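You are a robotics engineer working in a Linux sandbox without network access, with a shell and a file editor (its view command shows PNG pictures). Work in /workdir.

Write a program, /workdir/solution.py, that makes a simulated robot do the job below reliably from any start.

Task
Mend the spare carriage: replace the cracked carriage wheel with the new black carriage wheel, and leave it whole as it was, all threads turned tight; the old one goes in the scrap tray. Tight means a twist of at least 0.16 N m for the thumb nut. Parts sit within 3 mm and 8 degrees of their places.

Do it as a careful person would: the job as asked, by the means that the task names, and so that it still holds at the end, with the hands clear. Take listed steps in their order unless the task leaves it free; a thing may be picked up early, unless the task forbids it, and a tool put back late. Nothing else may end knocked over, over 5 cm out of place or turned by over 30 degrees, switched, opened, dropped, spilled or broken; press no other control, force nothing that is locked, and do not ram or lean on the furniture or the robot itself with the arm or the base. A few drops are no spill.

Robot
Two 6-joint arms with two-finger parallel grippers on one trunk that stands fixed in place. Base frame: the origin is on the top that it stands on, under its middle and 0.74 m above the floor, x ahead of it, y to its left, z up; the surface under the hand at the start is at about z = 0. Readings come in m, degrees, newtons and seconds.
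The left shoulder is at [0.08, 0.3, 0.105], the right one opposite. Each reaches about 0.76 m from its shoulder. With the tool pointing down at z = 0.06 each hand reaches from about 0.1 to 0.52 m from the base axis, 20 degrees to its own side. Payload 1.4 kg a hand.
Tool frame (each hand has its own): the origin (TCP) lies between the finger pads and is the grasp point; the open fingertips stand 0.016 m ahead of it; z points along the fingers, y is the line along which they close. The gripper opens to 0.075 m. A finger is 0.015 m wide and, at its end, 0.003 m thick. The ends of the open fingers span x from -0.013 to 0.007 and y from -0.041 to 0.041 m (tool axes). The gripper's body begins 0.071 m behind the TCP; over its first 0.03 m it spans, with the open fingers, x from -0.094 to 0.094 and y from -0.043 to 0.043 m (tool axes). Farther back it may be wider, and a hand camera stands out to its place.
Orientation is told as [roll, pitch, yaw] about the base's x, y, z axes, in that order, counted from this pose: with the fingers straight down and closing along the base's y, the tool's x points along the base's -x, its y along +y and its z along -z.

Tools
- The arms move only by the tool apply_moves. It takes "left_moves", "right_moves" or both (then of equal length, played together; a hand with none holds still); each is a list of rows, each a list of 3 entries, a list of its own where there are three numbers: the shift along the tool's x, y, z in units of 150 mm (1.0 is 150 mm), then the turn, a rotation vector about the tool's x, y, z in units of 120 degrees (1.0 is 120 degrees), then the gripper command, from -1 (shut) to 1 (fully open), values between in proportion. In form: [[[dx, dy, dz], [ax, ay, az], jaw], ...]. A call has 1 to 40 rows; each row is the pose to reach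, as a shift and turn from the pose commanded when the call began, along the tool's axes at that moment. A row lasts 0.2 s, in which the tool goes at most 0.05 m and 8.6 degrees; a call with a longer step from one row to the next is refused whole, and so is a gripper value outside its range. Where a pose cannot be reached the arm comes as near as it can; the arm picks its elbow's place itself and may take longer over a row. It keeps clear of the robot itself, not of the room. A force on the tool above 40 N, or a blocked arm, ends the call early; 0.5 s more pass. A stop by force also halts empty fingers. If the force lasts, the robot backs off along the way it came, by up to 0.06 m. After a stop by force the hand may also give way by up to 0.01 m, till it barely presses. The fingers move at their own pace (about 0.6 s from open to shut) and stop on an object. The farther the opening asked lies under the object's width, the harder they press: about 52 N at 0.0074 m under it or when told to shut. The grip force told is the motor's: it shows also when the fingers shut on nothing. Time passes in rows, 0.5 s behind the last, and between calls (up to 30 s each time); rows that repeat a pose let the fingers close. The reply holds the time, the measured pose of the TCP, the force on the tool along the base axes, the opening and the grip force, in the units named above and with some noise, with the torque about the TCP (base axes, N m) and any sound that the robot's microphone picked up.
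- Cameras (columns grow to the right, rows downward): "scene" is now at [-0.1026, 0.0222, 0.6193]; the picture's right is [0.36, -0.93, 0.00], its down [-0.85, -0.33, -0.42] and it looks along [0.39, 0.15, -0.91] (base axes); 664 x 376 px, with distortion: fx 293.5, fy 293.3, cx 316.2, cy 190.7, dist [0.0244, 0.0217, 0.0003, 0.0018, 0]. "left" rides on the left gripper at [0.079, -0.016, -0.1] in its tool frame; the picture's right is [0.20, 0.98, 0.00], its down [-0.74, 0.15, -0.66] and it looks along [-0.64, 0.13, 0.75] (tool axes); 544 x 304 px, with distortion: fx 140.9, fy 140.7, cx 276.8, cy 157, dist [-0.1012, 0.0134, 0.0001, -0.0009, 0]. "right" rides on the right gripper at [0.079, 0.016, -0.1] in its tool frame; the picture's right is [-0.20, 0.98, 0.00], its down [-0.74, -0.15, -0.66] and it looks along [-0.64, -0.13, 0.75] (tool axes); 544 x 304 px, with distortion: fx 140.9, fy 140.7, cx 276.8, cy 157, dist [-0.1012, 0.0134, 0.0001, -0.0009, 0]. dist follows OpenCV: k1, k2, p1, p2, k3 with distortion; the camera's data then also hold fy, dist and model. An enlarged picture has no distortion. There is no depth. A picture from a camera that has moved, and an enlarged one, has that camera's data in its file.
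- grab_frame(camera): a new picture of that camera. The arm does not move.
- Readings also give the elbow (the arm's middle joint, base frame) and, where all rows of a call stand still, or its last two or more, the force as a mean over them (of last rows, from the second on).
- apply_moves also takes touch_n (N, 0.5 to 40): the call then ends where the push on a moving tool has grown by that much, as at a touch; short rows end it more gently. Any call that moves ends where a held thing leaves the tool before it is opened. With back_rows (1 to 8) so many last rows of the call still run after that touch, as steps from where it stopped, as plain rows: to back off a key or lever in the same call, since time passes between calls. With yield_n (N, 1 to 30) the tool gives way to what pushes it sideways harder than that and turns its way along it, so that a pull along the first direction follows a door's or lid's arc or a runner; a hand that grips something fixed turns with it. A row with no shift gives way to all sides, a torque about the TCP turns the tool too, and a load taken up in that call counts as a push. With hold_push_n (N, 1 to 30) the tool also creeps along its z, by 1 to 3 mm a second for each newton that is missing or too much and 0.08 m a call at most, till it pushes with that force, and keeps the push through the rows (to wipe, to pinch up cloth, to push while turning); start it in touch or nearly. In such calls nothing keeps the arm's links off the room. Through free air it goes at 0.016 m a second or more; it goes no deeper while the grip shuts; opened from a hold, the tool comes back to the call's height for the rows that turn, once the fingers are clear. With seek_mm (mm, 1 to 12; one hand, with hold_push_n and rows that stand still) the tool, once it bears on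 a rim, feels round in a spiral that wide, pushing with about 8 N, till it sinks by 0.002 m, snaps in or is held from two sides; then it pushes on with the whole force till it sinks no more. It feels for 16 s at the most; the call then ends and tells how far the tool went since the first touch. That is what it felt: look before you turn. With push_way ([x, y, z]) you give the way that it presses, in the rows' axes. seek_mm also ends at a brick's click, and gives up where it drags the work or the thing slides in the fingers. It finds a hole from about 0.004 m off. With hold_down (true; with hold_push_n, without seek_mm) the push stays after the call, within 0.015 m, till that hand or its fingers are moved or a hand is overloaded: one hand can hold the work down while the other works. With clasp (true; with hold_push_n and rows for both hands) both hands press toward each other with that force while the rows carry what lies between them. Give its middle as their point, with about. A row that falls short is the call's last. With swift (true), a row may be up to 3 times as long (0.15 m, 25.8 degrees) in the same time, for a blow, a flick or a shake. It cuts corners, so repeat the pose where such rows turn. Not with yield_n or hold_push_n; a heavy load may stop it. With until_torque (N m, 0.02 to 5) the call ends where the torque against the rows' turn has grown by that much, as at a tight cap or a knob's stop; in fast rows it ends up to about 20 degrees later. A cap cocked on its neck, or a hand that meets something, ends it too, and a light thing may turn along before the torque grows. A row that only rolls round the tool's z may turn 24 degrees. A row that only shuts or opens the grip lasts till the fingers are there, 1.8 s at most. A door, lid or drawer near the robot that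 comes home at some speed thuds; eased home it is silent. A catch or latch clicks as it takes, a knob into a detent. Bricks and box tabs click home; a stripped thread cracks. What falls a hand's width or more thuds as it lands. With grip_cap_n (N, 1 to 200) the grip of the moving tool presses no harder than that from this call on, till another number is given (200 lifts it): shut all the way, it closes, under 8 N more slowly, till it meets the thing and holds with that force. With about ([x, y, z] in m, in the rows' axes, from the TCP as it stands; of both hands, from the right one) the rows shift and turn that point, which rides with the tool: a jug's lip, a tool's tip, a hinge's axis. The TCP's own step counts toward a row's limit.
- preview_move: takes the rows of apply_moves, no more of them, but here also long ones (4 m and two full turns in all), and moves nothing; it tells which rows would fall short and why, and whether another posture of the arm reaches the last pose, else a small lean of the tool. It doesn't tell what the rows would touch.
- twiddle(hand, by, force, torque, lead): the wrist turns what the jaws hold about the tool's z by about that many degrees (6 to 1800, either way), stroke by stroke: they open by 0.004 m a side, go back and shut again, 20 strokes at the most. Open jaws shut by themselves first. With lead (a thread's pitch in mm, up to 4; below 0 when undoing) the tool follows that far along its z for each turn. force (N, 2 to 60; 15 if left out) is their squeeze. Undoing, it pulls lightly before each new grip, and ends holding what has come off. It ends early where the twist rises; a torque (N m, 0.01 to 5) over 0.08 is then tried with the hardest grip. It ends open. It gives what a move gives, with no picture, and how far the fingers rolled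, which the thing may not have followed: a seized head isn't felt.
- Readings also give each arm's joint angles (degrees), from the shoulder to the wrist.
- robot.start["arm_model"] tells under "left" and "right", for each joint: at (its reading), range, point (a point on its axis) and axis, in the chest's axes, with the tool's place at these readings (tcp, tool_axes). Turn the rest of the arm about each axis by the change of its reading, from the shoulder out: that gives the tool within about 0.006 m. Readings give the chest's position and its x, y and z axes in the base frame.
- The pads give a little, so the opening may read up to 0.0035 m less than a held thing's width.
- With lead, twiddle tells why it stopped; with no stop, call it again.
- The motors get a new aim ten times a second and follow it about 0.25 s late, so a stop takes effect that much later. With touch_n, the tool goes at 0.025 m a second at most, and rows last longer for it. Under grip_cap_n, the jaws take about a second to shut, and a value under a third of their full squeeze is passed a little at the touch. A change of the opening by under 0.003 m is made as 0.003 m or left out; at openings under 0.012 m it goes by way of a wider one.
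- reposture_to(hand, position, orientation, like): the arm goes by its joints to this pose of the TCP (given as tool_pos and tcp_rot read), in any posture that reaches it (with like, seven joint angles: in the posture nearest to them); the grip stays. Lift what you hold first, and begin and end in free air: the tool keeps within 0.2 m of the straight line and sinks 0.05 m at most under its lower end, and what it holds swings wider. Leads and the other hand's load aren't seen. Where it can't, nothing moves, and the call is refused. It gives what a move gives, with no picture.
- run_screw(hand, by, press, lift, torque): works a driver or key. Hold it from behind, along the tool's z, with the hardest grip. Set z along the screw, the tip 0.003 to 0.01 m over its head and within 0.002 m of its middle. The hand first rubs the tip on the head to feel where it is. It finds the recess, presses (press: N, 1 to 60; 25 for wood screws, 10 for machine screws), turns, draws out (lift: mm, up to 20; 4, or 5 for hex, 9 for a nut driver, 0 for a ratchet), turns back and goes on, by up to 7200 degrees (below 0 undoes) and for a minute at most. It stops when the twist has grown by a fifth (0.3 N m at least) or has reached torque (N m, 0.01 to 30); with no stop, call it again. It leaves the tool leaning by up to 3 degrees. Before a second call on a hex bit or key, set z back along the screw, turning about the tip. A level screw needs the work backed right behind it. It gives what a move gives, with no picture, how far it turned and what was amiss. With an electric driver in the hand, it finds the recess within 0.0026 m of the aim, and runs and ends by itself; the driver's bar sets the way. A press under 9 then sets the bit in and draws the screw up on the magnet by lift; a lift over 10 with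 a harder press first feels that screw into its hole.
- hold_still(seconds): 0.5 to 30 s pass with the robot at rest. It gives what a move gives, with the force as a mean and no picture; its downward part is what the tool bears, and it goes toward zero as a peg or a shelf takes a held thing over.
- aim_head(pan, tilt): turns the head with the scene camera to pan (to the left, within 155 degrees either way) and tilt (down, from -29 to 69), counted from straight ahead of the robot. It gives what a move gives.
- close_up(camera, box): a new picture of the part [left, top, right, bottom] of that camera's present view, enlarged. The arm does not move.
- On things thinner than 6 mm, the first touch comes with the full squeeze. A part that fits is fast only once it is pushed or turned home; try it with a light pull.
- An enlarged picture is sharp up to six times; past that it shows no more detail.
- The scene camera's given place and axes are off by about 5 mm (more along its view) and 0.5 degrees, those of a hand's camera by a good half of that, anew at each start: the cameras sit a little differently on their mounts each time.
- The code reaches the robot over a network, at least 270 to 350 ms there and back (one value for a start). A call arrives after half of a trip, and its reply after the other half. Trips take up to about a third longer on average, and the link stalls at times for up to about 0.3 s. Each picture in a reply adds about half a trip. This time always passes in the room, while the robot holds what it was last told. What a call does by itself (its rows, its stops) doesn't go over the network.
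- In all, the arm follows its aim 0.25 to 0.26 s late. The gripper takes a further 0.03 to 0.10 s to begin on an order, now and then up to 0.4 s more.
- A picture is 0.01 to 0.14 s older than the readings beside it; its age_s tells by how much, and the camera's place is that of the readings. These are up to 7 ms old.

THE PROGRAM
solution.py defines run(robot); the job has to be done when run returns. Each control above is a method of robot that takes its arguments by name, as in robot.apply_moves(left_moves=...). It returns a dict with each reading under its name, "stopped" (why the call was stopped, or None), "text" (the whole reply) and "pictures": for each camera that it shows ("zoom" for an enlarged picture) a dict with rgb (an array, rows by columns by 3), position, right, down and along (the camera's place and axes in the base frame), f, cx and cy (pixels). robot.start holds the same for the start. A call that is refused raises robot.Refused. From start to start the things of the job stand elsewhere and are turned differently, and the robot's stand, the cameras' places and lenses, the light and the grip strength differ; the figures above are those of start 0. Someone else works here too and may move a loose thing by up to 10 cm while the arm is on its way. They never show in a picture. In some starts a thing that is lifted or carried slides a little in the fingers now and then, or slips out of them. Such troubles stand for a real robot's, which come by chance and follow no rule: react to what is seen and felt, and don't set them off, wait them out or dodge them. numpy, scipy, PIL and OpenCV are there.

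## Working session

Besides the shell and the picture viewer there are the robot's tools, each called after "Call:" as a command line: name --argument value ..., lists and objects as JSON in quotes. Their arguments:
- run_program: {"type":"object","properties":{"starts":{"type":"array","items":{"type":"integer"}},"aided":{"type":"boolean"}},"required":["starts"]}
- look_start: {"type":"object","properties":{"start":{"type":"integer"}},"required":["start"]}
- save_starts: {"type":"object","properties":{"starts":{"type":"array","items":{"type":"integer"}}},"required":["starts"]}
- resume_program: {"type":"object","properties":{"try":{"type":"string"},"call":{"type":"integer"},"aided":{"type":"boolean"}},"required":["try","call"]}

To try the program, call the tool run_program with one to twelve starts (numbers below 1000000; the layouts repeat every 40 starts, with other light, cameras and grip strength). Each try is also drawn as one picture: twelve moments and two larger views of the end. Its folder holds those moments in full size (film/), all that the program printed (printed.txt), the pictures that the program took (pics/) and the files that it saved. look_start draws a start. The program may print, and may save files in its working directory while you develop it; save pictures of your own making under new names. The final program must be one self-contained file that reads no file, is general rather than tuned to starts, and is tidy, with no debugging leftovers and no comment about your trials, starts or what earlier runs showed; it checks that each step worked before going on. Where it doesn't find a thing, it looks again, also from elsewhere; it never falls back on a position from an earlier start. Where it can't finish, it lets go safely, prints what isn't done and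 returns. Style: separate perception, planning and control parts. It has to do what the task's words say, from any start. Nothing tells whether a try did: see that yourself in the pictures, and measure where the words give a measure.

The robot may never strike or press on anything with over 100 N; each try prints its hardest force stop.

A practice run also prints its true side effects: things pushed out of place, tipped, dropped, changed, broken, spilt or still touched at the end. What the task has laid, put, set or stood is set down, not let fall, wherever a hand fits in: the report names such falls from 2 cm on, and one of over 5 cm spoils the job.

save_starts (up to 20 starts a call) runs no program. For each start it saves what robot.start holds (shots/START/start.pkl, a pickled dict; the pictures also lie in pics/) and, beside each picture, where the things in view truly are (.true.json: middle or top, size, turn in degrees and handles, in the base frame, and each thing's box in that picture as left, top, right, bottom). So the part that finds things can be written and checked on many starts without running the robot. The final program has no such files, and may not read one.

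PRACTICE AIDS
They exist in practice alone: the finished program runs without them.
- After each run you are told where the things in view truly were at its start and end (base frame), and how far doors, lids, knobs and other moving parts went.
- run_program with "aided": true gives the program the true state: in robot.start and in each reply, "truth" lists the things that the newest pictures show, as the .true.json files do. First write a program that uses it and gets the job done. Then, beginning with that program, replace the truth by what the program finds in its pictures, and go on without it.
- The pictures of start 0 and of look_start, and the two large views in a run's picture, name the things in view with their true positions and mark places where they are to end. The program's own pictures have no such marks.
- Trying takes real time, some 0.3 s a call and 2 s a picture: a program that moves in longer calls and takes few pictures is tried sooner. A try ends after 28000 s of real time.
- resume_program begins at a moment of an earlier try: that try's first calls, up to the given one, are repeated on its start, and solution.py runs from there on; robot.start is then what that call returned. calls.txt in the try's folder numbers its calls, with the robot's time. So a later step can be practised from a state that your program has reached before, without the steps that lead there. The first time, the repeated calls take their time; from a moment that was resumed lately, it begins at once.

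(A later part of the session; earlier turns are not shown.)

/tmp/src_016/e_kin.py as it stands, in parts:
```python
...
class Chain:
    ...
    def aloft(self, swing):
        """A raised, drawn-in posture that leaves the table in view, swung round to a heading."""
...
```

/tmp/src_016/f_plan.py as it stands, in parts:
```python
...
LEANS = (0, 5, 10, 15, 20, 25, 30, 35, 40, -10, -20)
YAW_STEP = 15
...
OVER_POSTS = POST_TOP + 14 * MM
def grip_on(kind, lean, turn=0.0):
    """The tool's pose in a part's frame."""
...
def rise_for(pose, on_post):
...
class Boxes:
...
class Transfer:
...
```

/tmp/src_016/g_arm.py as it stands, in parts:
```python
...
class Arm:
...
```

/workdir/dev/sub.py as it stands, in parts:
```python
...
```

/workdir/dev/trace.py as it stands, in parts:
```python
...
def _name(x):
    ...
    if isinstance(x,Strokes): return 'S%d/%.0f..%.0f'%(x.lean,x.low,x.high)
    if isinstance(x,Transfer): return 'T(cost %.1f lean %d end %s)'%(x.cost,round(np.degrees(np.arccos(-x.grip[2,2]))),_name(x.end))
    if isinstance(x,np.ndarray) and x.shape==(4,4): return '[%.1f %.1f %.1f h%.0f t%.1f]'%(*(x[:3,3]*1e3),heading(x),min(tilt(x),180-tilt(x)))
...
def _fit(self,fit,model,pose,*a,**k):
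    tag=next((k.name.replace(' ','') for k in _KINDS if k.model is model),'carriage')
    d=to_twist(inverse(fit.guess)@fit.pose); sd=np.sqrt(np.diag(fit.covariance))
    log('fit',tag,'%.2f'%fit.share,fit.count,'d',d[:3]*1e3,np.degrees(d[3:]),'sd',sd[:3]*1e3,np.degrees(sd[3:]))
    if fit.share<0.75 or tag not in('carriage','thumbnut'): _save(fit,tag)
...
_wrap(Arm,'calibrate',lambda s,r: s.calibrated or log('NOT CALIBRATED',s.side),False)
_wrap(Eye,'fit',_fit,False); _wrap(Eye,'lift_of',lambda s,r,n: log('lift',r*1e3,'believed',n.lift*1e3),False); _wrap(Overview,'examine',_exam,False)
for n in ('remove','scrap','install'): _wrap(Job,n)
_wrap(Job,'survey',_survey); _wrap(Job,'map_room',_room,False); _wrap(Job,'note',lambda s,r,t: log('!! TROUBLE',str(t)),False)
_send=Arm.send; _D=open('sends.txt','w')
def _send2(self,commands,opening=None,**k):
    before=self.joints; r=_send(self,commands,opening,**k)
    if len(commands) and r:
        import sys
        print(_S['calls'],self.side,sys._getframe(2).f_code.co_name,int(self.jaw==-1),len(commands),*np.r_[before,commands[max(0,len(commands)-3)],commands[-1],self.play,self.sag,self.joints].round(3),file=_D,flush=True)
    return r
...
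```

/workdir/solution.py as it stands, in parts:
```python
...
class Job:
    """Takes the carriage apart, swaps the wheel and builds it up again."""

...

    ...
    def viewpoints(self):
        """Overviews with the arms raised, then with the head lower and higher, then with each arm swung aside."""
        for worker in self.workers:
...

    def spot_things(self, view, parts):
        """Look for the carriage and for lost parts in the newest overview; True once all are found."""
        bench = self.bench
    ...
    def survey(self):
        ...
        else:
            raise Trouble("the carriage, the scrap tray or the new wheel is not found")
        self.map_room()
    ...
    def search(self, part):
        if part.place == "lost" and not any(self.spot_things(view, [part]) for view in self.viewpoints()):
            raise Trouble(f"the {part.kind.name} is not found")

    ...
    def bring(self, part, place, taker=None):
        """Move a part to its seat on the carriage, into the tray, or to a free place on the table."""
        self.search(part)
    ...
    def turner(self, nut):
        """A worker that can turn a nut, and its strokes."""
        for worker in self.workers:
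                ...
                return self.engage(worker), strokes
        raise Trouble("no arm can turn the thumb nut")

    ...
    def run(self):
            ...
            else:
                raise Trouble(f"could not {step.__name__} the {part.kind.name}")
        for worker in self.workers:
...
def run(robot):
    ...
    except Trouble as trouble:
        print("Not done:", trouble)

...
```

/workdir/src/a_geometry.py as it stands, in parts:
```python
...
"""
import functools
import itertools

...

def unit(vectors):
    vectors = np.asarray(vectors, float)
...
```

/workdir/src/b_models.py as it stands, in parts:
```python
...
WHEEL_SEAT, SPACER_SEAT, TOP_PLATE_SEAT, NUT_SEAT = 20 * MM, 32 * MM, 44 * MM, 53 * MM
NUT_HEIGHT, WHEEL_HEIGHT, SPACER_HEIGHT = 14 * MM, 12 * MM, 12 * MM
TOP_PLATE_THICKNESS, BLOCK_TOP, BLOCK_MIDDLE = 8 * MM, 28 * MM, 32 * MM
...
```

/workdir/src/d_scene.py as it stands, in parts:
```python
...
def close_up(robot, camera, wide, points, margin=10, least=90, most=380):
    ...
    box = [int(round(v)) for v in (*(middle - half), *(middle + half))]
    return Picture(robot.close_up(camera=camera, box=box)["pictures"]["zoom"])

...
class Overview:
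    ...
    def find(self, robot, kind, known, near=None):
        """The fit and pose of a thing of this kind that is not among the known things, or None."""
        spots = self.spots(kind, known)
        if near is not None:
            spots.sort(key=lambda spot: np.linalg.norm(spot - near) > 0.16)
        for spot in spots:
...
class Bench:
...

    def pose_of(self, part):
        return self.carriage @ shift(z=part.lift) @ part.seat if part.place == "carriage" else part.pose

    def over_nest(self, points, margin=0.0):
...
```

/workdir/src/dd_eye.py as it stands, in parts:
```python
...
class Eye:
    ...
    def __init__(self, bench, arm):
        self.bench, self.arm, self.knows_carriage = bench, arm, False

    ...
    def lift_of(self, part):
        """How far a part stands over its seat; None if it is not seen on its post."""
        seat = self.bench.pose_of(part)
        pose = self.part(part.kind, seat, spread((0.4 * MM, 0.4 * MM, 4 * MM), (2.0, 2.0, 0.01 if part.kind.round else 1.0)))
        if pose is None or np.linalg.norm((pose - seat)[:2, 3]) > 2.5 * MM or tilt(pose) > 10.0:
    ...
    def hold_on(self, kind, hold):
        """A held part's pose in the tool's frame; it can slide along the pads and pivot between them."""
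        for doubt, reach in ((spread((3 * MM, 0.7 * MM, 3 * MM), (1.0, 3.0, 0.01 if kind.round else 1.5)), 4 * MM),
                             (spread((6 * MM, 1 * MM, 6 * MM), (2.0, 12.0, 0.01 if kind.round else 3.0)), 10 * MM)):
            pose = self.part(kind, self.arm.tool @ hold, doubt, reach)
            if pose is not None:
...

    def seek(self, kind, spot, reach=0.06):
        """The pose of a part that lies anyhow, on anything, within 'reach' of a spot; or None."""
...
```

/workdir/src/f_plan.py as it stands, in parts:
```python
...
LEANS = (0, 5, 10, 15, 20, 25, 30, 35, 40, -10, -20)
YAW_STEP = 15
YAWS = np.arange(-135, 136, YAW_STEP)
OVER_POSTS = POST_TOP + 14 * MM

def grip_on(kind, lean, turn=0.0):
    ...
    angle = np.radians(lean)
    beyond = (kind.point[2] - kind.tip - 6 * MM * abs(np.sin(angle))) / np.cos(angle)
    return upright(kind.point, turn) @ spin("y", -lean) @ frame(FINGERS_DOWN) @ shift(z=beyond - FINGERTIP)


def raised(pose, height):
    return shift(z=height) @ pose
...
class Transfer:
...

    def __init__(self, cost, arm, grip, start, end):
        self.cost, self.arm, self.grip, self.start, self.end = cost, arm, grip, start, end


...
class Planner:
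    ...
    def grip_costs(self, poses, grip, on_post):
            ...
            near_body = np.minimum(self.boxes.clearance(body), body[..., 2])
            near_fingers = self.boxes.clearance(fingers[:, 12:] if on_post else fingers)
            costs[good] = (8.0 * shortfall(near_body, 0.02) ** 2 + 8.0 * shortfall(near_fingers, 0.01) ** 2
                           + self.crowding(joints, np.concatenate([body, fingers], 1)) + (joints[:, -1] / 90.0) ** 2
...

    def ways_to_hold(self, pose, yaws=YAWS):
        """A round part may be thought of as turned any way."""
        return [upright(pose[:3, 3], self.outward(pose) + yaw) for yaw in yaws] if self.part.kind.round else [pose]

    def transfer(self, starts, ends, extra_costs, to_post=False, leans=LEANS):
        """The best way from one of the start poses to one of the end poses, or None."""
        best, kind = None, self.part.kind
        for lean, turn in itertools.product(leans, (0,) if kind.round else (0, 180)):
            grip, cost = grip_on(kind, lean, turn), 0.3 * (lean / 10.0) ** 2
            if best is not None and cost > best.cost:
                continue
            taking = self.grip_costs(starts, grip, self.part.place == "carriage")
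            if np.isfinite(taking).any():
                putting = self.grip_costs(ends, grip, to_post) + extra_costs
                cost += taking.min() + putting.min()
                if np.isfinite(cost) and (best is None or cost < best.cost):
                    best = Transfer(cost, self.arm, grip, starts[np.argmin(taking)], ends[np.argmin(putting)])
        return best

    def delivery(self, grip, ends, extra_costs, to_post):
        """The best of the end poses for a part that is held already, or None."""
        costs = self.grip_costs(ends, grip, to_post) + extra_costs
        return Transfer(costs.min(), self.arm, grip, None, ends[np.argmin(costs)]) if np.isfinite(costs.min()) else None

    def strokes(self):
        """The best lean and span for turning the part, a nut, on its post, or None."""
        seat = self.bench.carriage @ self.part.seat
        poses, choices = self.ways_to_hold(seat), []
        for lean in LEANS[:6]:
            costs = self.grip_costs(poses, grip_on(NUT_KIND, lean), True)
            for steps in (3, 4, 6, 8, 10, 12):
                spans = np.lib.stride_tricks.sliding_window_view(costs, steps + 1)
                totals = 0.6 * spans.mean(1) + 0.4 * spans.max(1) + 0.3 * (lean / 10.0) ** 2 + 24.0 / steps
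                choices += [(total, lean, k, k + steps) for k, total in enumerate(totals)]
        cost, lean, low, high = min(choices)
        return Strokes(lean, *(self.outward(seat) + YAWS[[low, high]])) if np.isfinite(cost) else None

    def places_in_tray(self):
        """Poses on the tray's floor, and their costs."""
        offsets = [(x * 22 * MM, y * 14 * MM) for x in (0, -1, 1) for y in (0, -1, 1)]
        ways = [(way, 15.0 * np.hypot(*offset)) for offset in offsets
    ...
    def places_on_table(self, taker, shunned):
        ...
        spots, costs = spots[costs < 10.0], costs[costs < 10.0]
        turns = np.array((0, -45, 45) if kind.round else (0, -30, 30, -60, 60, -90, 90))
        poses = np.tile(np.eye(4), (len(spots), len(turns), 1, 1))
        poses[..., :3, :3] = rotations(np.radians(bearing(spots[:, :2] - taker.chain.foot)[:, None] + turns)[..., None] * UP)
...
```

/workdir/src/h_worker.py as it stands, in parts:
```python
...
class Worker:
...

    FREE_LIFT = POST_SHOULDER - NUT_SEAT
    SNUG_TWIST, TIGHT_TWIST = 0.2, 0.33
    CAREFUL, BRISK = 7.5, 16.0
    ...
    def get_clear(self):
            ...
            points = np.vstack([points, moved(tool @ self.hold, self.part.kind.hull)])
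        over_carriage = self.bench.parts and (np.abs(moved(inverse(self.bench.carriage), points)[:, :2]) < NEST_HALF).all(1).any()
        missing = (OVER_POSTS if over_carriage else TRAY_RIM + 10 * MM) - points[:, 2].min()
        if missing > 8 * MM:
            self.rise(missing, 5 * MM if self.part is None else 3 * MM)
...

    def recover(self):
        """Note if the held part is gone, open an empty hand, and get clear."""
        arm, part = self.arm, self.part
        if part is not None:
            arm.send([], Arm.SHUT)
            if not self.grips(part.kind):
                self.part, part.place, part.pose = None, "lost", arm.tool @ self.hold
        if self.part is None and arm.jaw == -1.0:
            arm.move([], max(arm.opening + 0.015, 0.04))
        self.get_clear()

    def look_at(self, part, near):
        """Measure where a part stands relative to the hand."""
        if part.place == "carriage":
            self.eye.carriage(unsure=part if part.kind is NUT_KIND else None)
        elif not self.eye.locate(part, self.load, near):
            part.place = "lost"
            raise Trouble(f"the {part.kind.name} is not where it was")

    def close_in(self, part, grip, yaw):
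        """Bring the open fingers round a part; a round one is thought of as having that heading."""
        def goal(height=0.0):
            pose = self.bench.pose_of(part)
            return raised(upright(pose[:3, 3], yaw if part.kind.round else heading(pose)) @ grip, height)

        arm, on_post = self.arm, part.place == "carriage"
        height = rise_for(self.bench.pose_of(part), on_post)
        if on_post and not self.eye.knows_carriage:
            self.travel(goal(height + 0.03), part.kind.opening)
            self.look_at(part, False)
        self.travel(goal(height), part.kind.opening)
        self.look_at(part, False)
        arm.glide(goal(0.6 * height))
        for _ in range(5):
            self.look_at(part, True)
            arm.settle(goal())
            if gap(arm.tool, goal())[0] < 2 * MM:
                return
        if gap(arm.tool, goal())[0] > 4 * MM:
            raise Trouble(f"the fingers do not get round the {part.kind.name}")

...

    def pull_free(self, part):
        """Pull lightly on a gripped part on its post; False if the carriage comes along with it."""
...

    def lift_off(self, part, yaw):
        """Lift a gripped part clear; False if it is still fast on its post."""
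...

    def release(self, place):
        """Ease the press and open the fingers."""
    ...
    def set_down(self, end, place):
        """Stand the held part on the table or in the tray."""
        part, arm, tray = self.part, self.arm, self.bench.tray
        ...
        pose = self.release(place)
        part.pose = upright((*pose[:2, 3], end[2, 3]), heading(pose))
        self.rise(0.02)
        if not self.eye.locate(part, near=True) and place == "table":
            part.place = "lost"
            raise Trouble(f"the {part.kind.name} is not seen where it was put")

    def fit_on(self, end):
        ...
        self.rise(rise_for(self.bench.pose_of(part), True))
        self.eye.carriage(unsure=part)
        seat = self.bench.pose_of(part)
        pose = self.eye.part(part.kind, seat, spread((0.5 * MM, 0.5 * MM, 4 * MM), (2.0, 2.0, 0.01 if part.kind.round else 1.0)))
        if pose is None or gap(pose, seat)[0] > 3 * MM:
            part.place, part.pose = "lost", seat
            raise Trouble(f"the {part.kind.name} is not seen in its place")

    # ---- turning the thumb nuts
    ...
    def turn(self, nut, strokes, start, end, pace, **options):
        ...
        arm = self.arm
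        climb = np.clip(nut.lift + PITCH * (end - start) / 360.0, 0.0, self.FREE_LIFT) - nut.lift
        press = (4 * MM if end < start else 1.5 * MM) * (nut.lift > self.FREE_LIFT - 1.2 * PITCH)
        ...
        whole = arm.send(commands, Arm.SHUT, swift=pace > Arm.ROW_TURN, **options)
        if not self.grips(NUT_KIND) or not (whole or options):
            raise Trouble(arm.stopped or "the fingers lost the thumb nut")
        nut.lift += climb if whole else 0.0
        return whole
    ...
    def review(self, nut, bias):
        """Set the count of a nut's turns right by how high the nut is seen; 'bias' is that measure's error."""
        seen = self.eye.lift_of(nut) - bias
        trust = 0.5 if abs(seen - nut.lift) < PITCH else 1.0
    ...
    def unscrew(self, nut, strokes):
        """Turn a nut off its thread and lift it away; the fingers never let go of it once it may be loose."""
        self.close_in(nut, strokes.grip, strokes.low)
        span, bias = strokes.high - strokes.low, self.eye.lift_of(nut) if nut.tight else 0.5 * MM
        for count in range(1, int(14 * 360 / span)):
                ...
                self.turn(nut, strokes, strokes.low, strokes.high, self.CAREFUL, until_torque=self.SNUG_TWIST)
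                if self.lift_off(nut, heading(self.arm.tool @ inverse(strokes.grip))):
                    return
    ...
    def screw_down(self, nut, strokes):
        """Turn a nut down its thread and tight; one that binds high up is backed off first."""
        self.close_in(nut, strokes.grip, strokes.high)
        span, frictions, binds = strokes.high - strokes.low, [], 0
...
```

```bash
cd /workdir && cat > /tmp/e3.py <<'EOF'
from sub import sub
# ---- geometry
sub('src/a_geometry.py', '''def unit(vectors):''', '''def turned_like(pose, like):
    """A pose turned about its own z so that its x comes nearest to that of another."""
    return pose @ spin("z", bearing(pose[:3, :3].T @ like[:3, 0]))


def unit(vectors):''')
sub('src/a_geometry.py', "import functools\n", "import collections\nimport functools\n")

# ---- scene
sub('src/d_scene.py', '''    def pose_of(self, part):
        return self.carriage @ shift(z=part.lift) @ part.seat if part.place == "carriage" else part.pose
''', '''    def pose_of(self, part, like=None):
        """A part's pose; a round one may be thought of as turned like another pose."""
        pose = self.carriage @ shift(z=part.lift) @ part.seat if part.place == "carriage" else part.pose
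        return turned_like(pose, like) if part.kind.round and like is not None else pose

    def note_found(self, part, pose):
        """Note where a lost part lies: flat on the table and on its own, or astray."""
        points = moved(pose, part.kind.footprint)
        flat = tilt(pose) < 12.0 and pose[2, 3] < 7 * MM and Boxes(self.things()).clearance(points).min() > 5 * MM
        part.place, part.pose = ("table", upright(pose[:3, 3] * (1, 1, 0), heading(pose))) if flat else ("astray", pose)
''')

# ---- eye
sub('src/dd_eye.py', '''        """A held part's pose in the tool's frame; it can slide along the pads and pivot between them."""
''', '''        """A held part's pose in the tool's frame; it can slide along the pads and pivot between them."""
        square = rotations(np.cross(hold[:3, 1], (0.0, np.sign(hold[1, 1]), 0.0)))
        hold = frame(square @ hold[:3, :3], moved(hold, kind.point) * (1, 0, 1)) @ frame(pos=np.negative(kind.point))
''')
sub('src/dd_eye.py', '''        """How far a part stands over its seat; None if it is not seen on its post."""
''', '''        """How far a part stands over its seat; None if it is not seen on its post."""
        self.carriage(unsure=part)
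''')
sub('src/dd_eye.py', '''    def seek(self, kind, spot, reach=0.06):''', '''    def sees_on_post(self, part):
        """Whether a lost part is on its post after all; it is noted so if it is."""
        part.place = "carriage"
        try:
            lift = self.lift_of(part)
        except Trouble:
            lift = None
        if lift is None or lift > (NUT_TRAVEL if part.kind is NUT_KIND else 0.0) + 3 * MM:
            part.place = "lost"
        elif part.kind is NUT_KIND and abs(lift - part.lift) > 2 * MM:
            part.lift = float(np.clip(lift, 0.0, NUT_TRAVEL))
        return part.place == "carriage"

    def seek(self, kind, spot, reach):''')
sub('src/b_models.py', '''NUT_HEIGHT, WHEEL_HEIGHT''', '''NUT_TRAVEL = POST_SHOULDER - NUT_SEAT
NUT_HEIGHT, WHEEL_HEIGHT''')

# ---- planner
sub('src/f_plan.py', '''YAW_STEP = 15
YAWS = np.arange(-135, 136, YAW_STEP)
''', '''MOST_LEAN, ANY_LEAN = 40, sorted(range(-170, 181, 10), key=abs)
YAWS = np.arange(-135, 136, 15)
''')
sub('src/f_plan.py', '''    beyond = (kind.point[2] - kind.tip - 6 * MM * abs(np.sin(angle))) / np.cos(angle)
''', '''    depth = kind.point[2] - kind.tip - 6 * MM * abs(np.sin(angle))
    beyond = depth / np.cos(angle) if abs(lean) <= MOST_LEAN else 3 * MM
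''')
sub('src/f_plan.py', '''def raised(pose, height):''', '''def excess_lean(grip):
    """By how much a part stays tipped when it is set down with a grip that leans too far for the table."""
    lean = np.degrees(np.arctan2(grip[0, 2], -grip[2, 2]))
    return round(lean - np.clip(lean, -MOST_LEAN, MOST_LEAN))


def raised(pose, height):''')
sub('src/f_plan.py', '''            near_fingers = self.boxes.clearance(fingers[:, 12:] if on_post else fingers)
''', '''            over_support = 6 * MM * UP * (self.part.place == "astray")
            near_fingers = self.boxes.clearance(fingers[:, 12:] if on_post else fingers + over_support)
''')
s=open('src/f_plan.py').read()
a=s.index('    def ways_to_hold'); b=s.index('    def strokes')
s=s[:a]+'''    def ways_to_hold(self, pose, yaws=YAWS):
        """A round part may be thought of as turned any way; a tipped one as long as its y stays about level."""
        if not self.part.kind.round:
            return [pose]
        if tilt(pose) < 0.01:
            return [upright(pose[:3, 3], self.outward(pose) + yaw) for yaw in yaws]
        ways = [turned_like(pose, spin("y", 90)) @ spin("z", turn) for turn in range(0, 360, 15)]
        return [way for way in ways if abs(way[2, 1]) < 0.2]

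    def transfer(self, starts, ends, extra_costs, to_post):
        """The best way from one of the start poses to one of the end poses, or None."""
        best, kind = None, self.part.kind
        leans = ANY_LEAN if kind.round and self.part.place == "astray" else LEANS
        for lean, turn in itertools.product(leans, (0,) if kind.round else (0, 180)):
            grip = grip_on(kind, lean, turn)
            cost = 0.3 * (min(abs(lean), MOST_LEAN) / 10.0) ** 2 + abs(excess_lean(grip)) / 4.0
            if best is not None and cost > best.cost:
                continue
            taking = self.grip_costs(starts, grip, self.part.place == "carriage")
            way = self.delivery(grip, ends, extra_costs, to_post) if np.isfinite(taking).any() else None
            if way is not None and (best is None or cost + taking.min() + way.cost < best.cost):
                best = Transfer(cost + taking.min() + way.cost, grip, starts[np.argmin(taking)], way.end)
        return best

    def delivery(self, grip, ends, extra_costs, to_post):
        """The best of the end poses for the part when it is held with a grip, or None."""
        ends = np.array(ends) @ self.part.kind.tipped(0 if to_post else excess_lean(grip))
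        costs = self.grip_costs(ends, grip, to_post) + extra_costs
        return Transfer(costs.min(), grip, None, ends[np.argmin(costs)]) if np.isfinite(costs.min()) else None

    def vantage(self, spot, yaw):
        """A pose of the tool, with about that yaw, from which its camera looks down on a spot; or None."""
        height = 0.03 if self.bench.over_nest([spot], 0.05) else 0.01
        poses, choices = [upright((*spot[:2], height), self.outward(shift(*spot)) + turn) for turn in YAWS], []
        for lean in (-10, 0, 15, 30):
            grip = spin("y", -lean) @ frame(FINGERS_DOWN) @ shift(-0.02, 0.0, -0.1)
            costs = self.grip_costs(poses, grip, False) + ((YAWS - yaw) / 40.0) ** 2 + lean / 15.0
            choices.append((costs.min(), poses[np.argmin(costs)] @ grip))
        cost, tool = min(choices, key=lambda choice: choice[0])
        return tool if np.isfinite(cost) else None

'''+s[b:]
open('src/f_plan.py','w').write(s)
sub('src/f_plan.py', '''    def __init__(self, cost, arm, grip, start, end):
        self.cost, self.arm, self.grip, self.start, self.end = cost, arm, grip, start, end
''', '''    def __init__(self, cost, grip, start, end):
        self.cost, self.grip, self.start, self.end = cost, grip, start, end
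''')
sub('src/f_plan.py', '''        turns = np.array((0, -45, 45) if kind.round else (0, -30, 30, -60, 60, -90, 90))
''', '''        any_way = not kind.round or self.part.place in ("astray", "hand")
        turns = np.array((0, -30, 30, -60, 60, -90, 90) if any_way else (0, -45, 45))
''')

# ---- worker
w='src/h_worker.py'
s=open(w).read().replace("    FREE_LIFT = POST_SHOULDER - NUT_SEAT\n","").replace("self.FREE_LIFT","NUT_TRAVEL"); open(w,'w').write(s)
sub(w, '''        over_carriage = self.bench.parts and (np.abs(moved(inverse(self.bench.carriage), points)[:, :2]) < NEST_HALF).all(1).any()
        missing = (OVER_POSTS if over_carriage else TRAY_RIM + 10 * MM) - points[:, 2].min()
''', '''        missing = (OVER_POSTS if self.bench.over_nest(points) else TRAY_RIM + 10 * MM) - points[:, 2].min()
''')
s=open(w).read()
a=s.index('    def recover'); b=s.index('    def pull_free')
s=s[:a]+'''    def recover(self):
        """Note if the held part is gone, open an empty hand, and get clear."""
        arm, part = self.arm, self.part
        if part is not None:
            arm.send([], Arm.SHUT)
            if self.empty():
                self.part, part.place, part.pose = None, "lost", arm.tool @ self.hold
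        if self.part is None and arm.jaw == -1.0:
            arm.move([], max(arm.opening + 0.015, 0.04))
        self.get_clear()

    # ---- looking

    def missing(self, part, what):
        """Note a part as lost; gives the trouble to raise."""
        part.pose, part.place = self.bench.pose_of(part), "lost"
        return Trouble(f"the {part.kind.name} {what}")

    def look_at(self, part, near):
        """Measure where a part stands relative to the hand."""
        if part.place == "carriage":
            self.eye.carriage(unsure=part if part.kind is NUT_KIND else None)
        elif not (self.eye.follow(part) if part.place == "astray" else self.eye.locate(part, self.load, near)):
            raise self.missing(part, "is not where it was")

    def lift_of(self, part):
        lift = self.eye.lift_of(part)
        if lift is None:
            raise self.missing(part, "is not seen on its post")
        return lift

    def look_for(self, part, spot, reach, vantage):
        """Look for a lost part on its post and round a spot."""
        self.travel(vantage, Arm.FULL_OPENING)
        if not (self.bench.over_nest([spot], 0.02) and self.eye.sees_on_post(part)):
            pose = self.eye.seek(part.kind, spot, reach)
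            if pose is not None:
                self.bench.note_found(part, pose)

    # ---- taking and putting

    def close_in(self, part, grip, like):
        """Bring the open fingers round a part; a round one is thought of as turned like a pose."""
        def goal(height=0.0):
            return raised(self.bench.pose_of(part, like) @ grip, height)

        arm, on_post = self.arm, part.place == "carriage"
        height = rise_for(self.bench.pose_of(part), on_post)
        if on_post and not self.eye.knows_carriage:
            self.travel(goal(height + 0.03), part.kind.opening)
            self.look_at(part, False)
        self.travel(goal(height), part.kind.opening)
        self.look_at(part, False)
        arm.glide(goal(0.6 * height))
        for _ in range(5):
            self.look_at(part, True)
            arm.settle(goal())
            if gap(arm.tool, goal())[0] < 2 * MM:
                return
        if gap(arm.tool, goal())[0] > 4 * MM:
            raise self.missing(part, "does not come between the fingers")

    def empty(self):
        return self.arm.opening < 6 * MM

    def grips(self, kind):
        return -4.5 * MM < self.arm.opening - kind.width < 2 * MM

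    def check_hold(self):
        """Measure how the part lies in the fingers."""
        if self.empty():
            raise Trouble(f"the {self.part.kind.name} has left the fingers")
        self.hold = self.eye.hold_on(self.part.kind, self.hold)

'''+s[b:]
a=s.index('    def lift_off'); b=s.index('    def release')
s=s[:a]+'''    def lift_off(self, part, like):
        """Lift a gripped part clear; False if it is still fast on its post."""
        arm, on_post, pose = self.arm, part.place == "carriage", self.bench.pose_of(part, like)
        hold = self.eye.hold_on(part.kind, inverse(arm.tool) @ pose)
        if on_post and not self.pull_free(part):
            return False
        self.part, self.hold, part.place = part, hold, "hand"
        arm.glide(raised(pose, rise_for(pose, on_post)) @ inverse(hold), 3 * MM if on_post else 5 * MM)
        return True

    def take(self, part, transfer):
        """Grip a part and lift it clear."""
        self.close_in(part, transfer.grip, transfer.start)
        self.arm.move([], Arm.SHUT)
        if not self.grips(part.kind):
            raise self.missing(part, "is not gripped")
        if not self.lift_off(part, transfer.start):
            raise Trouble(f"the {part.kind.name} does not come off its post")

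'''+s[b:]
open(w,'w').write(s)
sub(w, '''        """Stand the held part on the table or in the tray."""''', '''        """Stand the held part on the table or in the tray; one that is left tipped has to be looked for."""''')
sub(w, '''        part.pose = upright((*pose[:2, 3], end[2, 3]), heading(pose))
        self.rise(0.02)
        if not self.eye.locate(part, near=True) and place == "table":
            part.place = "lost"
            raise Trouble(f"the {part.kind.name} is not seen where it was put")
''', '''        middle = moved(pose, part.kind.height / 2 * UP)
        part.pose = upright((*middle[:2], TRAY_FLOOR if place == "tray" else 0.0), heading(pose))
        self.rise(0.02)
        if tilt(end) > 20.0 or not (self.eye.locate(part, near=True) or place == "tray"):
            part.place = "lost"
''')
sub(w, '''        self.eye.carriage(unsure=part)
        seat = self.bench.pose_of(part)
        pose = self.eye.part(part.kind, seat, spread((0.5 * MM, 0.5 * MM, 4 * MM), (2.0, 2.0, 0.01 if part.kind.round else 1.0)))
        if pose is None or gap(pose, seat)[0] > 3 * MM:
            part.place, part.pose = "lost", seat
            raise Trouble(f"the {part.kind.name} is not seen in its place")
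''', '''        if abs(self.lift_of(part) - part.lift) > 3 * MM:
            raise self.missing(part, "is not down in its place")
''')
sub(w, '''        if not self.grips(NUT_KIND) or not (whole or options):
            raise Trouble(arm.stopped or "the fingers lost the thumb nut")
''', '''        if not self.grips(NUT_KIND):
            raise self.missing(nut, "is not gripped")
        if not (whole or options):
            raise Trouble(arm.stopped or "a pose is out of reach")
''')
sub(w, "seen = self.eye.lift_of(nut) - bias", "seen = self.lift_of(nut) - bias")
sub(w, '''        self.close_in(nut, strokes.grip, strokes.low)
        span, bias = strokes.high - strokes.low, self.eye.lift_of(nut) if''', '''        self.close_in(nut, strokes.grip, spin("z", strokes.low))
        span, bias = strokes.high - strokes.low, self.lift_of(nut) if''')
sub(w, "self.lift_off(nut, heading(self.arm.tool @ inverse(strokes.grip)))", "self.lift_off(nut, self.arm.tool @ inverse(strokes.grip))")
sub(w, "self.close_in(nut, strokes.grip, strokes.high)", 'self.close_in(nut, strokes.grip, spin("z", strokes.high))')
EOF
PYTHONPATH=/workdir/dev python3 /tmp/e3.py && cat > src/i_job.py <<'EOF'


# ======================================================================
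# The job
# ======================================================================

class Job:
    """Takes the carriage apart, swaps the wheel and builds it up again."""

    MOST_TROUBLES, MOST_ALIKE = 10, 4
    PANS, TILTS = (0, 30, -30), (58, 68, 44)

    def __init__(self, robot):
        self.robot, self.bench = robot, Bench()
        left, right = Arm(robot, "left"), Arm(robot, "right")
        self.workers = [Worker(self.bench, left, right), Worker(self.bench, right, left)]
        self.overviews, self.reserved, self.viewing_yaws = [], [], itertools.cycle((0, 60, -60))

    def nearest_first(self, pose):
        return sorted(self.workers, key=lambda worker: np.linalg.norm(pose[:2, 3] - worker.arm.chain.foot))

    def engage(self, worker):
        for other in self.workers:
            if other is not worker:
                other.rest()
        worker.arm.calibrate()
        return worker

    # ---- looking round

    def overview(self, pan, tilt):
        self.robot.aim_head(pan=pan, tilt=tilt)
        picture = Picture(self.robot.grab_frame(camera="scene")["pictures"]["scene"])
        body = [entry for worker in self.workers for entry in worker.arm.chain.body(worker.arm.joints)]
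        self.overviews = self.overviews[-5:] + [Overview(picture, picture.pose, body)]
        return self.overviews[-1]

    def viewpoints(self):
        """Overviews with the arms raised, then with the head lower and higher, then with each arm swung aside."""
        for tilt, pan in itertools.product(self.TILTS, self.PANS):
            for worker in self.workers:
                worker.rest()
            yield self.overview(pan, tilt)
        for worker in self.workers:
            side = np.sign(worker.arm.chain.foot[1])
            self.engage(worker).travel(worker.arm.tool_at(worker.arm.chain.aloft(-70.0 * side)))
            yield self.overview(45 * side, self.TILTS[0])
            worker.rest()

    def spot_things(self, view, parts):
        """Look for the carriage and for lost parts in the newest overview; True once all are found."""
        bench = self.bench
        if bench.carriage is None:
            found = view.find(self.robot, CARRIAGE_KIND, [])
            if found is None:
                return False
            bench.set_carriage(found[1], palest_post(found[0]))
        for part in parts:
            if part.place == "lost":
                found = view.find(self.robot, part.kind, bench.things(), part.pose)
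                if found is not None:
                    part.place, part.pose = "table", found[1]
        return all(part.place != "lost" for part in parts)

    def map_room(self):
        self.bench.room = Room(self.overviews, self.bench.things())

    def survey(self):
        """Find the carriage, the tray and the new wheel, map the room round them, and keep a place for the top plate."""
        bench = self.bench
        wanted = [bench.tray, bench.new_wheel]
        for pan in self.PANS:
            self.spot_things(self.overview(pan, self.TILTS[0]), wanted)
        self.map_room()
        for worker in self.workers:
            worker.arm.calibrate()
        for count, view in enumerate(self.viewpoints(), 1):
            if self.spot_things(view, wanted) and count >= len(self.PANS):
                break
        else:
            raise Trouble("the carriage, the scrap tray or the new wheel is not found")
        self.map_room()
        self.workers = self.nearest_first(bench.carriage)
        transfer = self.plan_transfer(bench.top_plate, "table", self.workers[0], self.workers[0])
        self.reserved = [] if transfer is None else placed(TOP_PLATE, transfer.end)

    def leads(self, part):
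        """Spots where a lost part may lie, each with how far from it, the likeliest first."""
        bench, last, hints = self.bench, part.pose[:3, 3], []
        yield last, 0.06
        for count, view in enumerate(self.viewpoints(), 1):
            found = view.find(self.robot, part.kind, bench.things(), part.pose)
            if found is not None:
                yield found[1][:3, 3], 0.03
            for spot in view.spots(part.kind, bench.things(), 2):
                hints += [spot] * all(np.linalg.norm(spot - hint) > 0.03 for hint in hints)
            if count == len(self.PANS):
                wide = [(bench.carriage[:3, 3], 0.1), (bench.tray.pose[:3, 3], 0.06), (last, 0.1)]
                yield from sorted(wide + [(hint, 0.035) for hint in hints], key=lambda lead: np.linalg.norm(lead[0] - last))

    def search(self, part):
        """Find a lost thing again: the tray from afar, a part from close by, as it may lie anyhow."""
        if part.place != "lost":
            return
        if part is self.bench.tray:
            if any(self.spot_things(view, [part]) for view in self.viewpoints()):
                return
        else:
            for spot, reach in self.leads(part):
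                yaw = next(self.viewing_yaws)
                for worker in self.nearest_first(shift(*spot)):
                    vantage = worker.planner(part).vantage(spot, yaw)
                    if vantage is not None:
                        self.engage(worker).look_for(part, spot, reach, vantage)
                        break
                if part.place != "lost":
                    return
        raise Trouble(f"the {part.kind.name} is not found")

    # ---- choosing an arm and a way

    def plan_transfer(self, part, place, worker, taker):
        bench, planner = self.bench, worker.planner(part)
        if place == "carriage":
            ends = planner.ways_to_hold(bench.carriage @ part.seat)
            costs = np.zeros(len(ends))
        elif place == "tray":
            ends, costs = planner.places_in_tray()
        else:
            ends, costs = planner.places_on_table(taker.arm, bench.shunned + (self.reserved if part.kind.round else []))
        if not ends:
            return None
        if worker.part is part:
            return planner.delivery(inverse(worker.hold), ends, costs, place == "carriage")
        return planner.transfer(planner.ways_to_hold(bench.pose_of(part)), ends, costs, place == "carriage")

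    def next_move(self, part, goal):
        """The worker, the transfer and the place for a part's next move toward a goal.

        It goes to the table first if it lies astray, is to be gripped afresh, or has to pass to the other arm.
        """
        taker = self.nearest_first(self.bench.tray.pose if goal == "tray" else self.bench.carriage)[0]
        for place in ["table"] if part.place in ("astray", "hand") else [goal, "table"]:
            plans = []
            for worker in [worker for worker in self.workers if worker.part is part] or self.workers:
                transfer = self.plan_transfer(part, place, worker, taker)
                if transfer is not None:
                    plans.append((transfer.cost + 3.0 * len(plans), worker, transfer, place))
                    if transfer.cost < 3.0:
                        break
            if plans:
                return min(plans, key=lambda plan: plan[0])[1:]
        raise Trouble(f"no arm can bring the {part.kind.name} to the {goal}")

    def turner(self, nut):
        """A worker that can turn a nut, and its strokes."""
        for worker in self.workers:
            strokes = worker.planner(nut).strokes()
            if strokes is not None:
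                return self.engage(worker), strokes
        raise Trouble("no arm can turn the thumb nut")

    # ---- steps; each can be taken up again from wherever it broke off

    def bring(self, part, goal):
        """Move a part to its seat on the carriage, into the tray, or to a free place on the table."""
        for _ in range(5):
            self.search(self.bench.tray)
            self.search(part)
            if part.place == goal:
                return
            worker, transfer, place = self.next_move(part, goal)
            if worker.part is not part:
                self.engage(worker).take(part, transfer)
            if place == "carriage":
                worker.fit_on(transfer.end)
            else:
                worker.set_down(transfer.end, place)
        raise Trouble(f"the {part.kind.name} does not get to the {goal}")

    def remove(self, part):
        self.search(part)
        if part.kind is NUT_KIND and part.place == "carriage":
            worker, strokes = self.turner(part)
            worker.unscrew(part, strokes)
        self.bring(part, "table")

    def scrap(self, part):
        self.bring(part, "tray")

    def install(self, part):
        self.bring(part, "carriage")
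        if part.kind is NUT_KIND:
            worker, strokes = self.turner(part)
            worker.screw_down(part, strokes)

    def withdraw(self):
        """Put down whatever is still held, and take the hands clear."""
        for worker in self.workers:
            worker.recover()
            if worker.part is not None:
                self.bring(worker.part, "table")
            worker.rest()

    def steps(self):
        bench = self.bench
        stack = [bench.spacer, bench.top_plate]
        return ([(self.remove, part) for part in bench.nuts + stack[::-1]] + [(self.scrap, bench.cracked_wheel)]
                + [(self.install, part) for part in [bench.new_wheel] + stack + bench.nuts])

    def persist(self, step, *parts):
        """Do a step; after trouble, get the hands clear and take it up again. False if it cannot be done."""
        troubles = collections.Counter()
        while sum(troubles.values()) < self.MOST_TROUBLES and self.MOST_ALIKE not in troubles.values():
            try:
                for worker in self.workers if troubles else ():
                    worker.recover()
                step(*parts)
                return True
            except (Trouble, self.robot.Refused) as trouble:
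                troubles[str(trouble)] += 1
                self.note(trouble)
        return False

    def note(self, trouble):
        print("Trouble:", trouble)

    def run(self):
        """Do the job; gives what is left undone."""
        undone = ["mend the carriage"]
        if self.persist(self.survey):
            steps = itertools.dropwhile(lambda step: self.persist(*step), self.steps())
            undone = [f"{step.__name__} the {part.kind.name}" for step, part in steps]
        return undone + ([] if self.persist(self.withdraw) else ["take the hands clear"])


def run(robot):
    undone = Job(robot).run()
    print("Not done: " + "; ".join(undone) if undone else "The carriage is mended.")
EOF
cat > /tmp/e4.py <<'EOF'
from sub import sub
sub('src/d_scene.py', '''        """The fit and pose of a thing of this kind that is not among the known things, or None."""''', '''        """The fit and pose of a thing of this kind that is not among the known things, or None; 'near' is a pose."""''')
sub('src/d_scene.py', "np.linalg.norm(spot - near) > 0.16", "np.linalg.norm(spot[:2] - near[:2, 3]) > 0.16")
EOF
PYTHONPATH=/workdir/dev python3 /tmp/e4.py; cd dev && python3 t6.py 0 3 7
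```

```text
0 right 2s S0/180 0:0.5, S5/180 5:0.6, S10/180 0:1.2, 10:3.0, 0:0.8, 30:3.1|5:0.1, 0:0.0|20:1.2, 0:0.0, 10:1.2, 0:0.0, 5:0.1, 0:0.6
3 right 3s S0/180 0:0.5, S10/180 0:0.9, S10/180 0:1.2, 15:2.4, 0:0.8, 25:2.2|15:0.9, 0:0.0|--, 0:0.0, 15:0.8, 0:0.0, 0:0.4, 0:0.6
7 left 3s S0/180 0:0.5, S20/120 15:1.3, S10/180 15:1.4, 15:1.7, 0:0.8, 30:3.1|--, 0:0.0|--, 0:0.0, 15:0.8, 0:0.0, 15:0.7, 15:0.7
```

```bash
cd /workdir && cat dev/build.sh dev/show.sh && cat > /tmp/e5.py <<'EOF'
from sub import sub
sub('src/dd_eye.py', "if lift is None or lift > (NUT_TRAVEL if part.kind is NUT_KIND else 0.0) + 3 * MM:", "if lift is None or not -3 * MM < lift < (NUT_TRAVEL if part.kind is NUT_KIND else 0.0) + 3 * MM:")
t='dev/trace.py'
sub(t, "lambda s,r,n: log('lift',r*1e3,'believed',n.lift*1e3)", "lambda s,r,n: log('lift',None if r is None else r*1e3,'believed',n.lift*1e3)")
sub(t, "for n in ('remove','scrap','install'): _wrap(Job,n)", """for n in ('remove','scrap','install'): _wrap(Job,n)
def _truths(kind):
    key={'thumb nut':'nut','spacer':'spacer','top plate':'top plate','new wheel':'wheel','cracked wheel':'wheel'}[kind.name]
    return [(t['name'],np.array(t['centre'])*1e3,t.get('tilt')) for t in (_S['truth'] or []) if key in t['name'] and 'centre' in t]
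def _seek(s,r,kind,spot,reach):
    log('seek',kind.name,spot*1e3,reach,'->',None if r is None else (moved(r,kind.height/2*UP)*1e3,r[:3,2].round(2).tolist()),'TRUTH',_truths(kind))
_wrap(Eye,'seek',_seek,False); _wrap(Eye,'sees_on_post',lambda s,r,p: log('on post?',r),False); _wrap(Worker,'look_for',lambda s,r,p,*a: log('looked',_name(p),_name(p.pose)))
_wrap(Eye,'follow',lambda s,r,p: log('follow',r,moved(p.pose,p.kind.height/2*UP)*1e3,p.pose[:3,2].round(2).tolist()),False)""")
sub(t, "tag=next((k.name.replace(' ','') for k in _KINDS if k.model is model),'carriage')", "tag=next((k.name.replace(' ','')+('' if k.model is model else 'X') for k in _KINDS if k.model[0][0] is model[0][0]),'carriage')")
sub(t, "log('fit',tag,'%.2f'%fit.share,fit.count,", "log('fit',tag,'%.2f'%fit.share,fit.count,*(['q%.2f'%fit.quality()] if tag[-1]=='X' else []),")
sub(t, "round(np.degrees(np.arccos(-x.grip[2,2])))", "round(np.degrees(np.arctan2(x.grip[0,2],-x.grip[2,2])))")
EOF
PYTHONPATH=/workdir/dev python3 /tmp/e5.py && cat > dev/inject.py <<'EOF'

# test only: let go of the held part on purpose, somewhere along its way
_rng=None; _INJ={'left':None,'budget':0,'job':None}
_CHANCE=0.75
_persist=Job.persist
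def _persist2(self,step,*parts):
    global _rng
    if _rng is None: _rng=np.random.default_rng(int(abs(self.robot.start['left_tool_pos'][0])*1e5)+_SEED)
    _INJ.update(job=self,budget=int(_rng.random()<_CHANCE),left=None)
    return _persist(self,step,*parts)
Job.persist=_persist2
_send3=Arm.send
def _send4(self,commands,opening=None,**k):
    job=_INJ['job']; w=job and next(w for w in job.workers if w.arm is self)
    if w and w.part is not None and _INJ['budget'] and len(commands) and self.in_step:
        if _INJ['left'] is None: _INJ['left']=_rng.uniform(0.008,0.035) if _rng.random()<0.45 else _rng.uniform(0.035,0.25)
        way=np.vstack([self.aim[None,:3,3],self.chain.pose(np.array(commands)+self.sag)[:,:3,3]]); run=np.cumsum(np.linalg.norm(np.diff(way,axis=0),axis=1))
        if run[-1]>_INJ['left']:
            n=int(np.searchsorted(run,_INJ['left']))+1; _INJ['budget']=0
            _send3(self,commands[:n])
            log('!! INJECT drop of',w.part.kind.name,'at',_name(self.tool@w.hold))
            self.jaw=float(2*(self.opening+0.006)/0.075-1); _send3(self,list(commands[n-1:n+2])); _send3(self,[],0.0)
            self.stopped='the held thing left the tool (injected)'; self.aim,self.play,self.in_step=self.read,np.zeros(6),False
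            return False
        _INJ['left']-=run[-1]
    return _send3(self,commands,opening,**k)
Arm.send=_send4
_SEED=1
EOF
cat > dev/t27.py <<'EOF'
"""offline: rescue plans for parts that lie astray"""
from t6 import *
rng=np.random.default_rng(0)
for s in map(int,sys.argv[1:]):
    job=truth_bench(s); b=job.bench; w=job.workers[0]
    for part,tl,where in [(b.nuts[0],180,'t'),(b.nuts[0],90,'t'),(b.nuts[0],90,'top'),(b.nuts[0],180,'top'),(b.nuts[0],0,'base'),(b.nuts[0],180,'base'),(b.spacer,90,'t'),(b.spacer,90,'base')]:
        out=[]; t0=time.time()
        for k in range(3):
            if where=='t':
                sp=b.room.free_spots(0.04); sp=sp[np.linalg.norm(sp-b.carriage[:3,3],axis=1)<0.2]; p=sp[rng.integers(len(sp))]
            else: p=moved(b.carriage,(-.018,0,.052) if where=='top' else (-.03,rng.choice([-.05,.05]),.0084))
            part.place,part.pose='astray',upright(p,rng.uniform(0,360))@part.kind.tipped(tl+rng.normal()*2)
            try:
                ww,t,pl=job.next_move(part,'table'); tool=t.start@t.grip
                out.append(f'{ww.arm.side[0]} L{lean_of(t.grip)} w{180-tilt(tool):.0f} res{tilt(t.end):.0f} c{t.cost:.1f}')
            except Trouble: out.append('--')
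            part.place='carriage'
        print(s,part.kind.name,tl,where,' | '.join(out),f'{(time.time()-t0)/3:.1f}s',flush=True)
EOF
cd dev && python3 t27.py 0 3 4
```

```text
#!/bin/bash
# usage: build.sh [extra files]
cd /workdir; cat src/*.py "$@" > solution.py; python3 -m py_compile solution.py && rm -rf __pycache__
#!/bin/bash
# usage: show.sh rundir [from_call [to_call]] : condensed log
awk -v a=${2:-0} -v b=${3:-99999} '$1>=a && $1<=b' $1/log.txt | grep -v "fit carriage 0.[89]\|settled\|> rest\|> travel\|> rise\|> close_in\|fit [a-z]* 0.[789]\|fit [a-z]* 1.00" | awk '!(/turned True/ && / T -?0\.[01]/)' | sed 's/  */ /g' | cut -c1-150
0 thumb nut 180 t r L140 w39 res100 c32.0 | r L140 w39 res100 c32.3 | r L140 w40 res100 c32.8 1.4s
0 thumb nut 90 t r L-50 w37 res10 c9.6 | r L60 w25 res20 c11.1 | r L70 w18 res30 c18.2 0.8s
0 thumb nut 90 top l L-30 w59 res0 c11.6 | r L-30 w61 res0 c3.4 | r L30 w60 res0 c3.9 0.8s
0 thumb nut 180 top r L-120 w61 res80 c26.9 | r L-120 w61 res80 c27.1 | r L-120 w59 res80 c26.5 1.2s
0 thumb nut 0 base r L0 w0 res0 c0.6 | r L0 w0 res0 c0.6 | r L0 w0 res0 c0.6 0.5s
0 thumb nut 180 base r L140 w41 res100 c33.4 | r L140 w37 res100 c32.6 | r L140 w41 res100 c34.1 1.5s
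0 spacer 90 t r L60 w31 res20 c12.1 | r L60 w33 res20 c13.9 | r L90 w3 res50 c19.0 1.0s
0 spacer 90 base r L-80 w8 res40 c17.4 | l L-70 w17 res30 c18.2 | l L-60 w31 res20 c15.4 1.0s
3 thumb nut 180 t r L150 w31 res110 c33.0 | r L-140 w38 res100 c32.3 | r L150 w30 res110 c33.1 1.5s
3 thumb nut 90 t r L-50 w43 res10 c10.9 | r L50 w36 res10 c9.5 | r L-50 w41 res10 c10.1 0.9s
3 thumb nut 90 top r L-30 w59 res0 c4.0 | r L-30 w61 res0 c3.5 | r L-30 w57 res0 c3.3 0.8s
3 thumb nut 180 top r L-120 w59 res80 c26.4 | r L-120 w60 res80 c26.8 | r L-120 w59 res80 c26.4 1.3s
3 thumb nut 0 base r L0 w3 res0 c1.9 | r L10 w11 res0 c1.3 | r L10 w12 res0 c1.4 0.6s
3 thumb nut 180 base r L140 w38 res100 c33.1 | r L140 w40 res100 c33.5 | r L140 w40 res100 c33.1 1.7s
3 spacer 90 t r L50 w37 res10 c10.2 | r L60 w32 res20 c11.6 | r L-60 w32 res20 c12.3 1.1s
3 spacer 90 base r L90 w1 res50 c21.9 | r L-50 w41 res10 c21.1 | r L-70 w20 res30 c15.2 1.1s
4 thumb nut 180 t l L140 w39 res100 c32.1 | l L140 w37 res100 c31.6 | l L140 w39 res100 c33.3 1.5s
4 thumb nut 90 t l L60 w32 res20 c11.1 | l L-50 w40 res10 c15.4 | l L50 w37 res10 c8.8 0.9s
4 thumb nut 90 top l L-30 w59 res0 c9.7 | r L-20 w68 res0 c11.5 | l L30 w61 res0 c3.9 0.9s
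4 thumb nut 180 top l L-120 w60 res80 c26.8 | l L-120 w57 res80 c26.7 | l L-120 w57 res80 c26.7 1.3s
4 thumb nut 0 base l L10 w9 res0 c1.4 | l L0 w1 res0 c0.9 | l L0 w4 res0 c1.1 0.5s
4 thumb nut 180 base l L140 w40 res100 c33.4 | l L140 w40 res100 c33.4 | l L140 w39 res100 c33.1 1.5s
4 spacer 90 t l L80 w11 res40 c19.9 | l L60 w28 res20 c12.4 | l L60 w29 res20 c17.9 1.2s
4 spacer 90 base l L-50 w40 res10 c17.2 | l L80 w10 res40 c18.1 | l L50 w43 res10 c11.6 1.1s
```

```bash
cd /workdir && dev/build.sh dev/trace.py dev/inject.py && python3 -c "
import solution" ; rm -f log.txt sends.txt; rm -rf __pycache__
```

```text
(no output)
```

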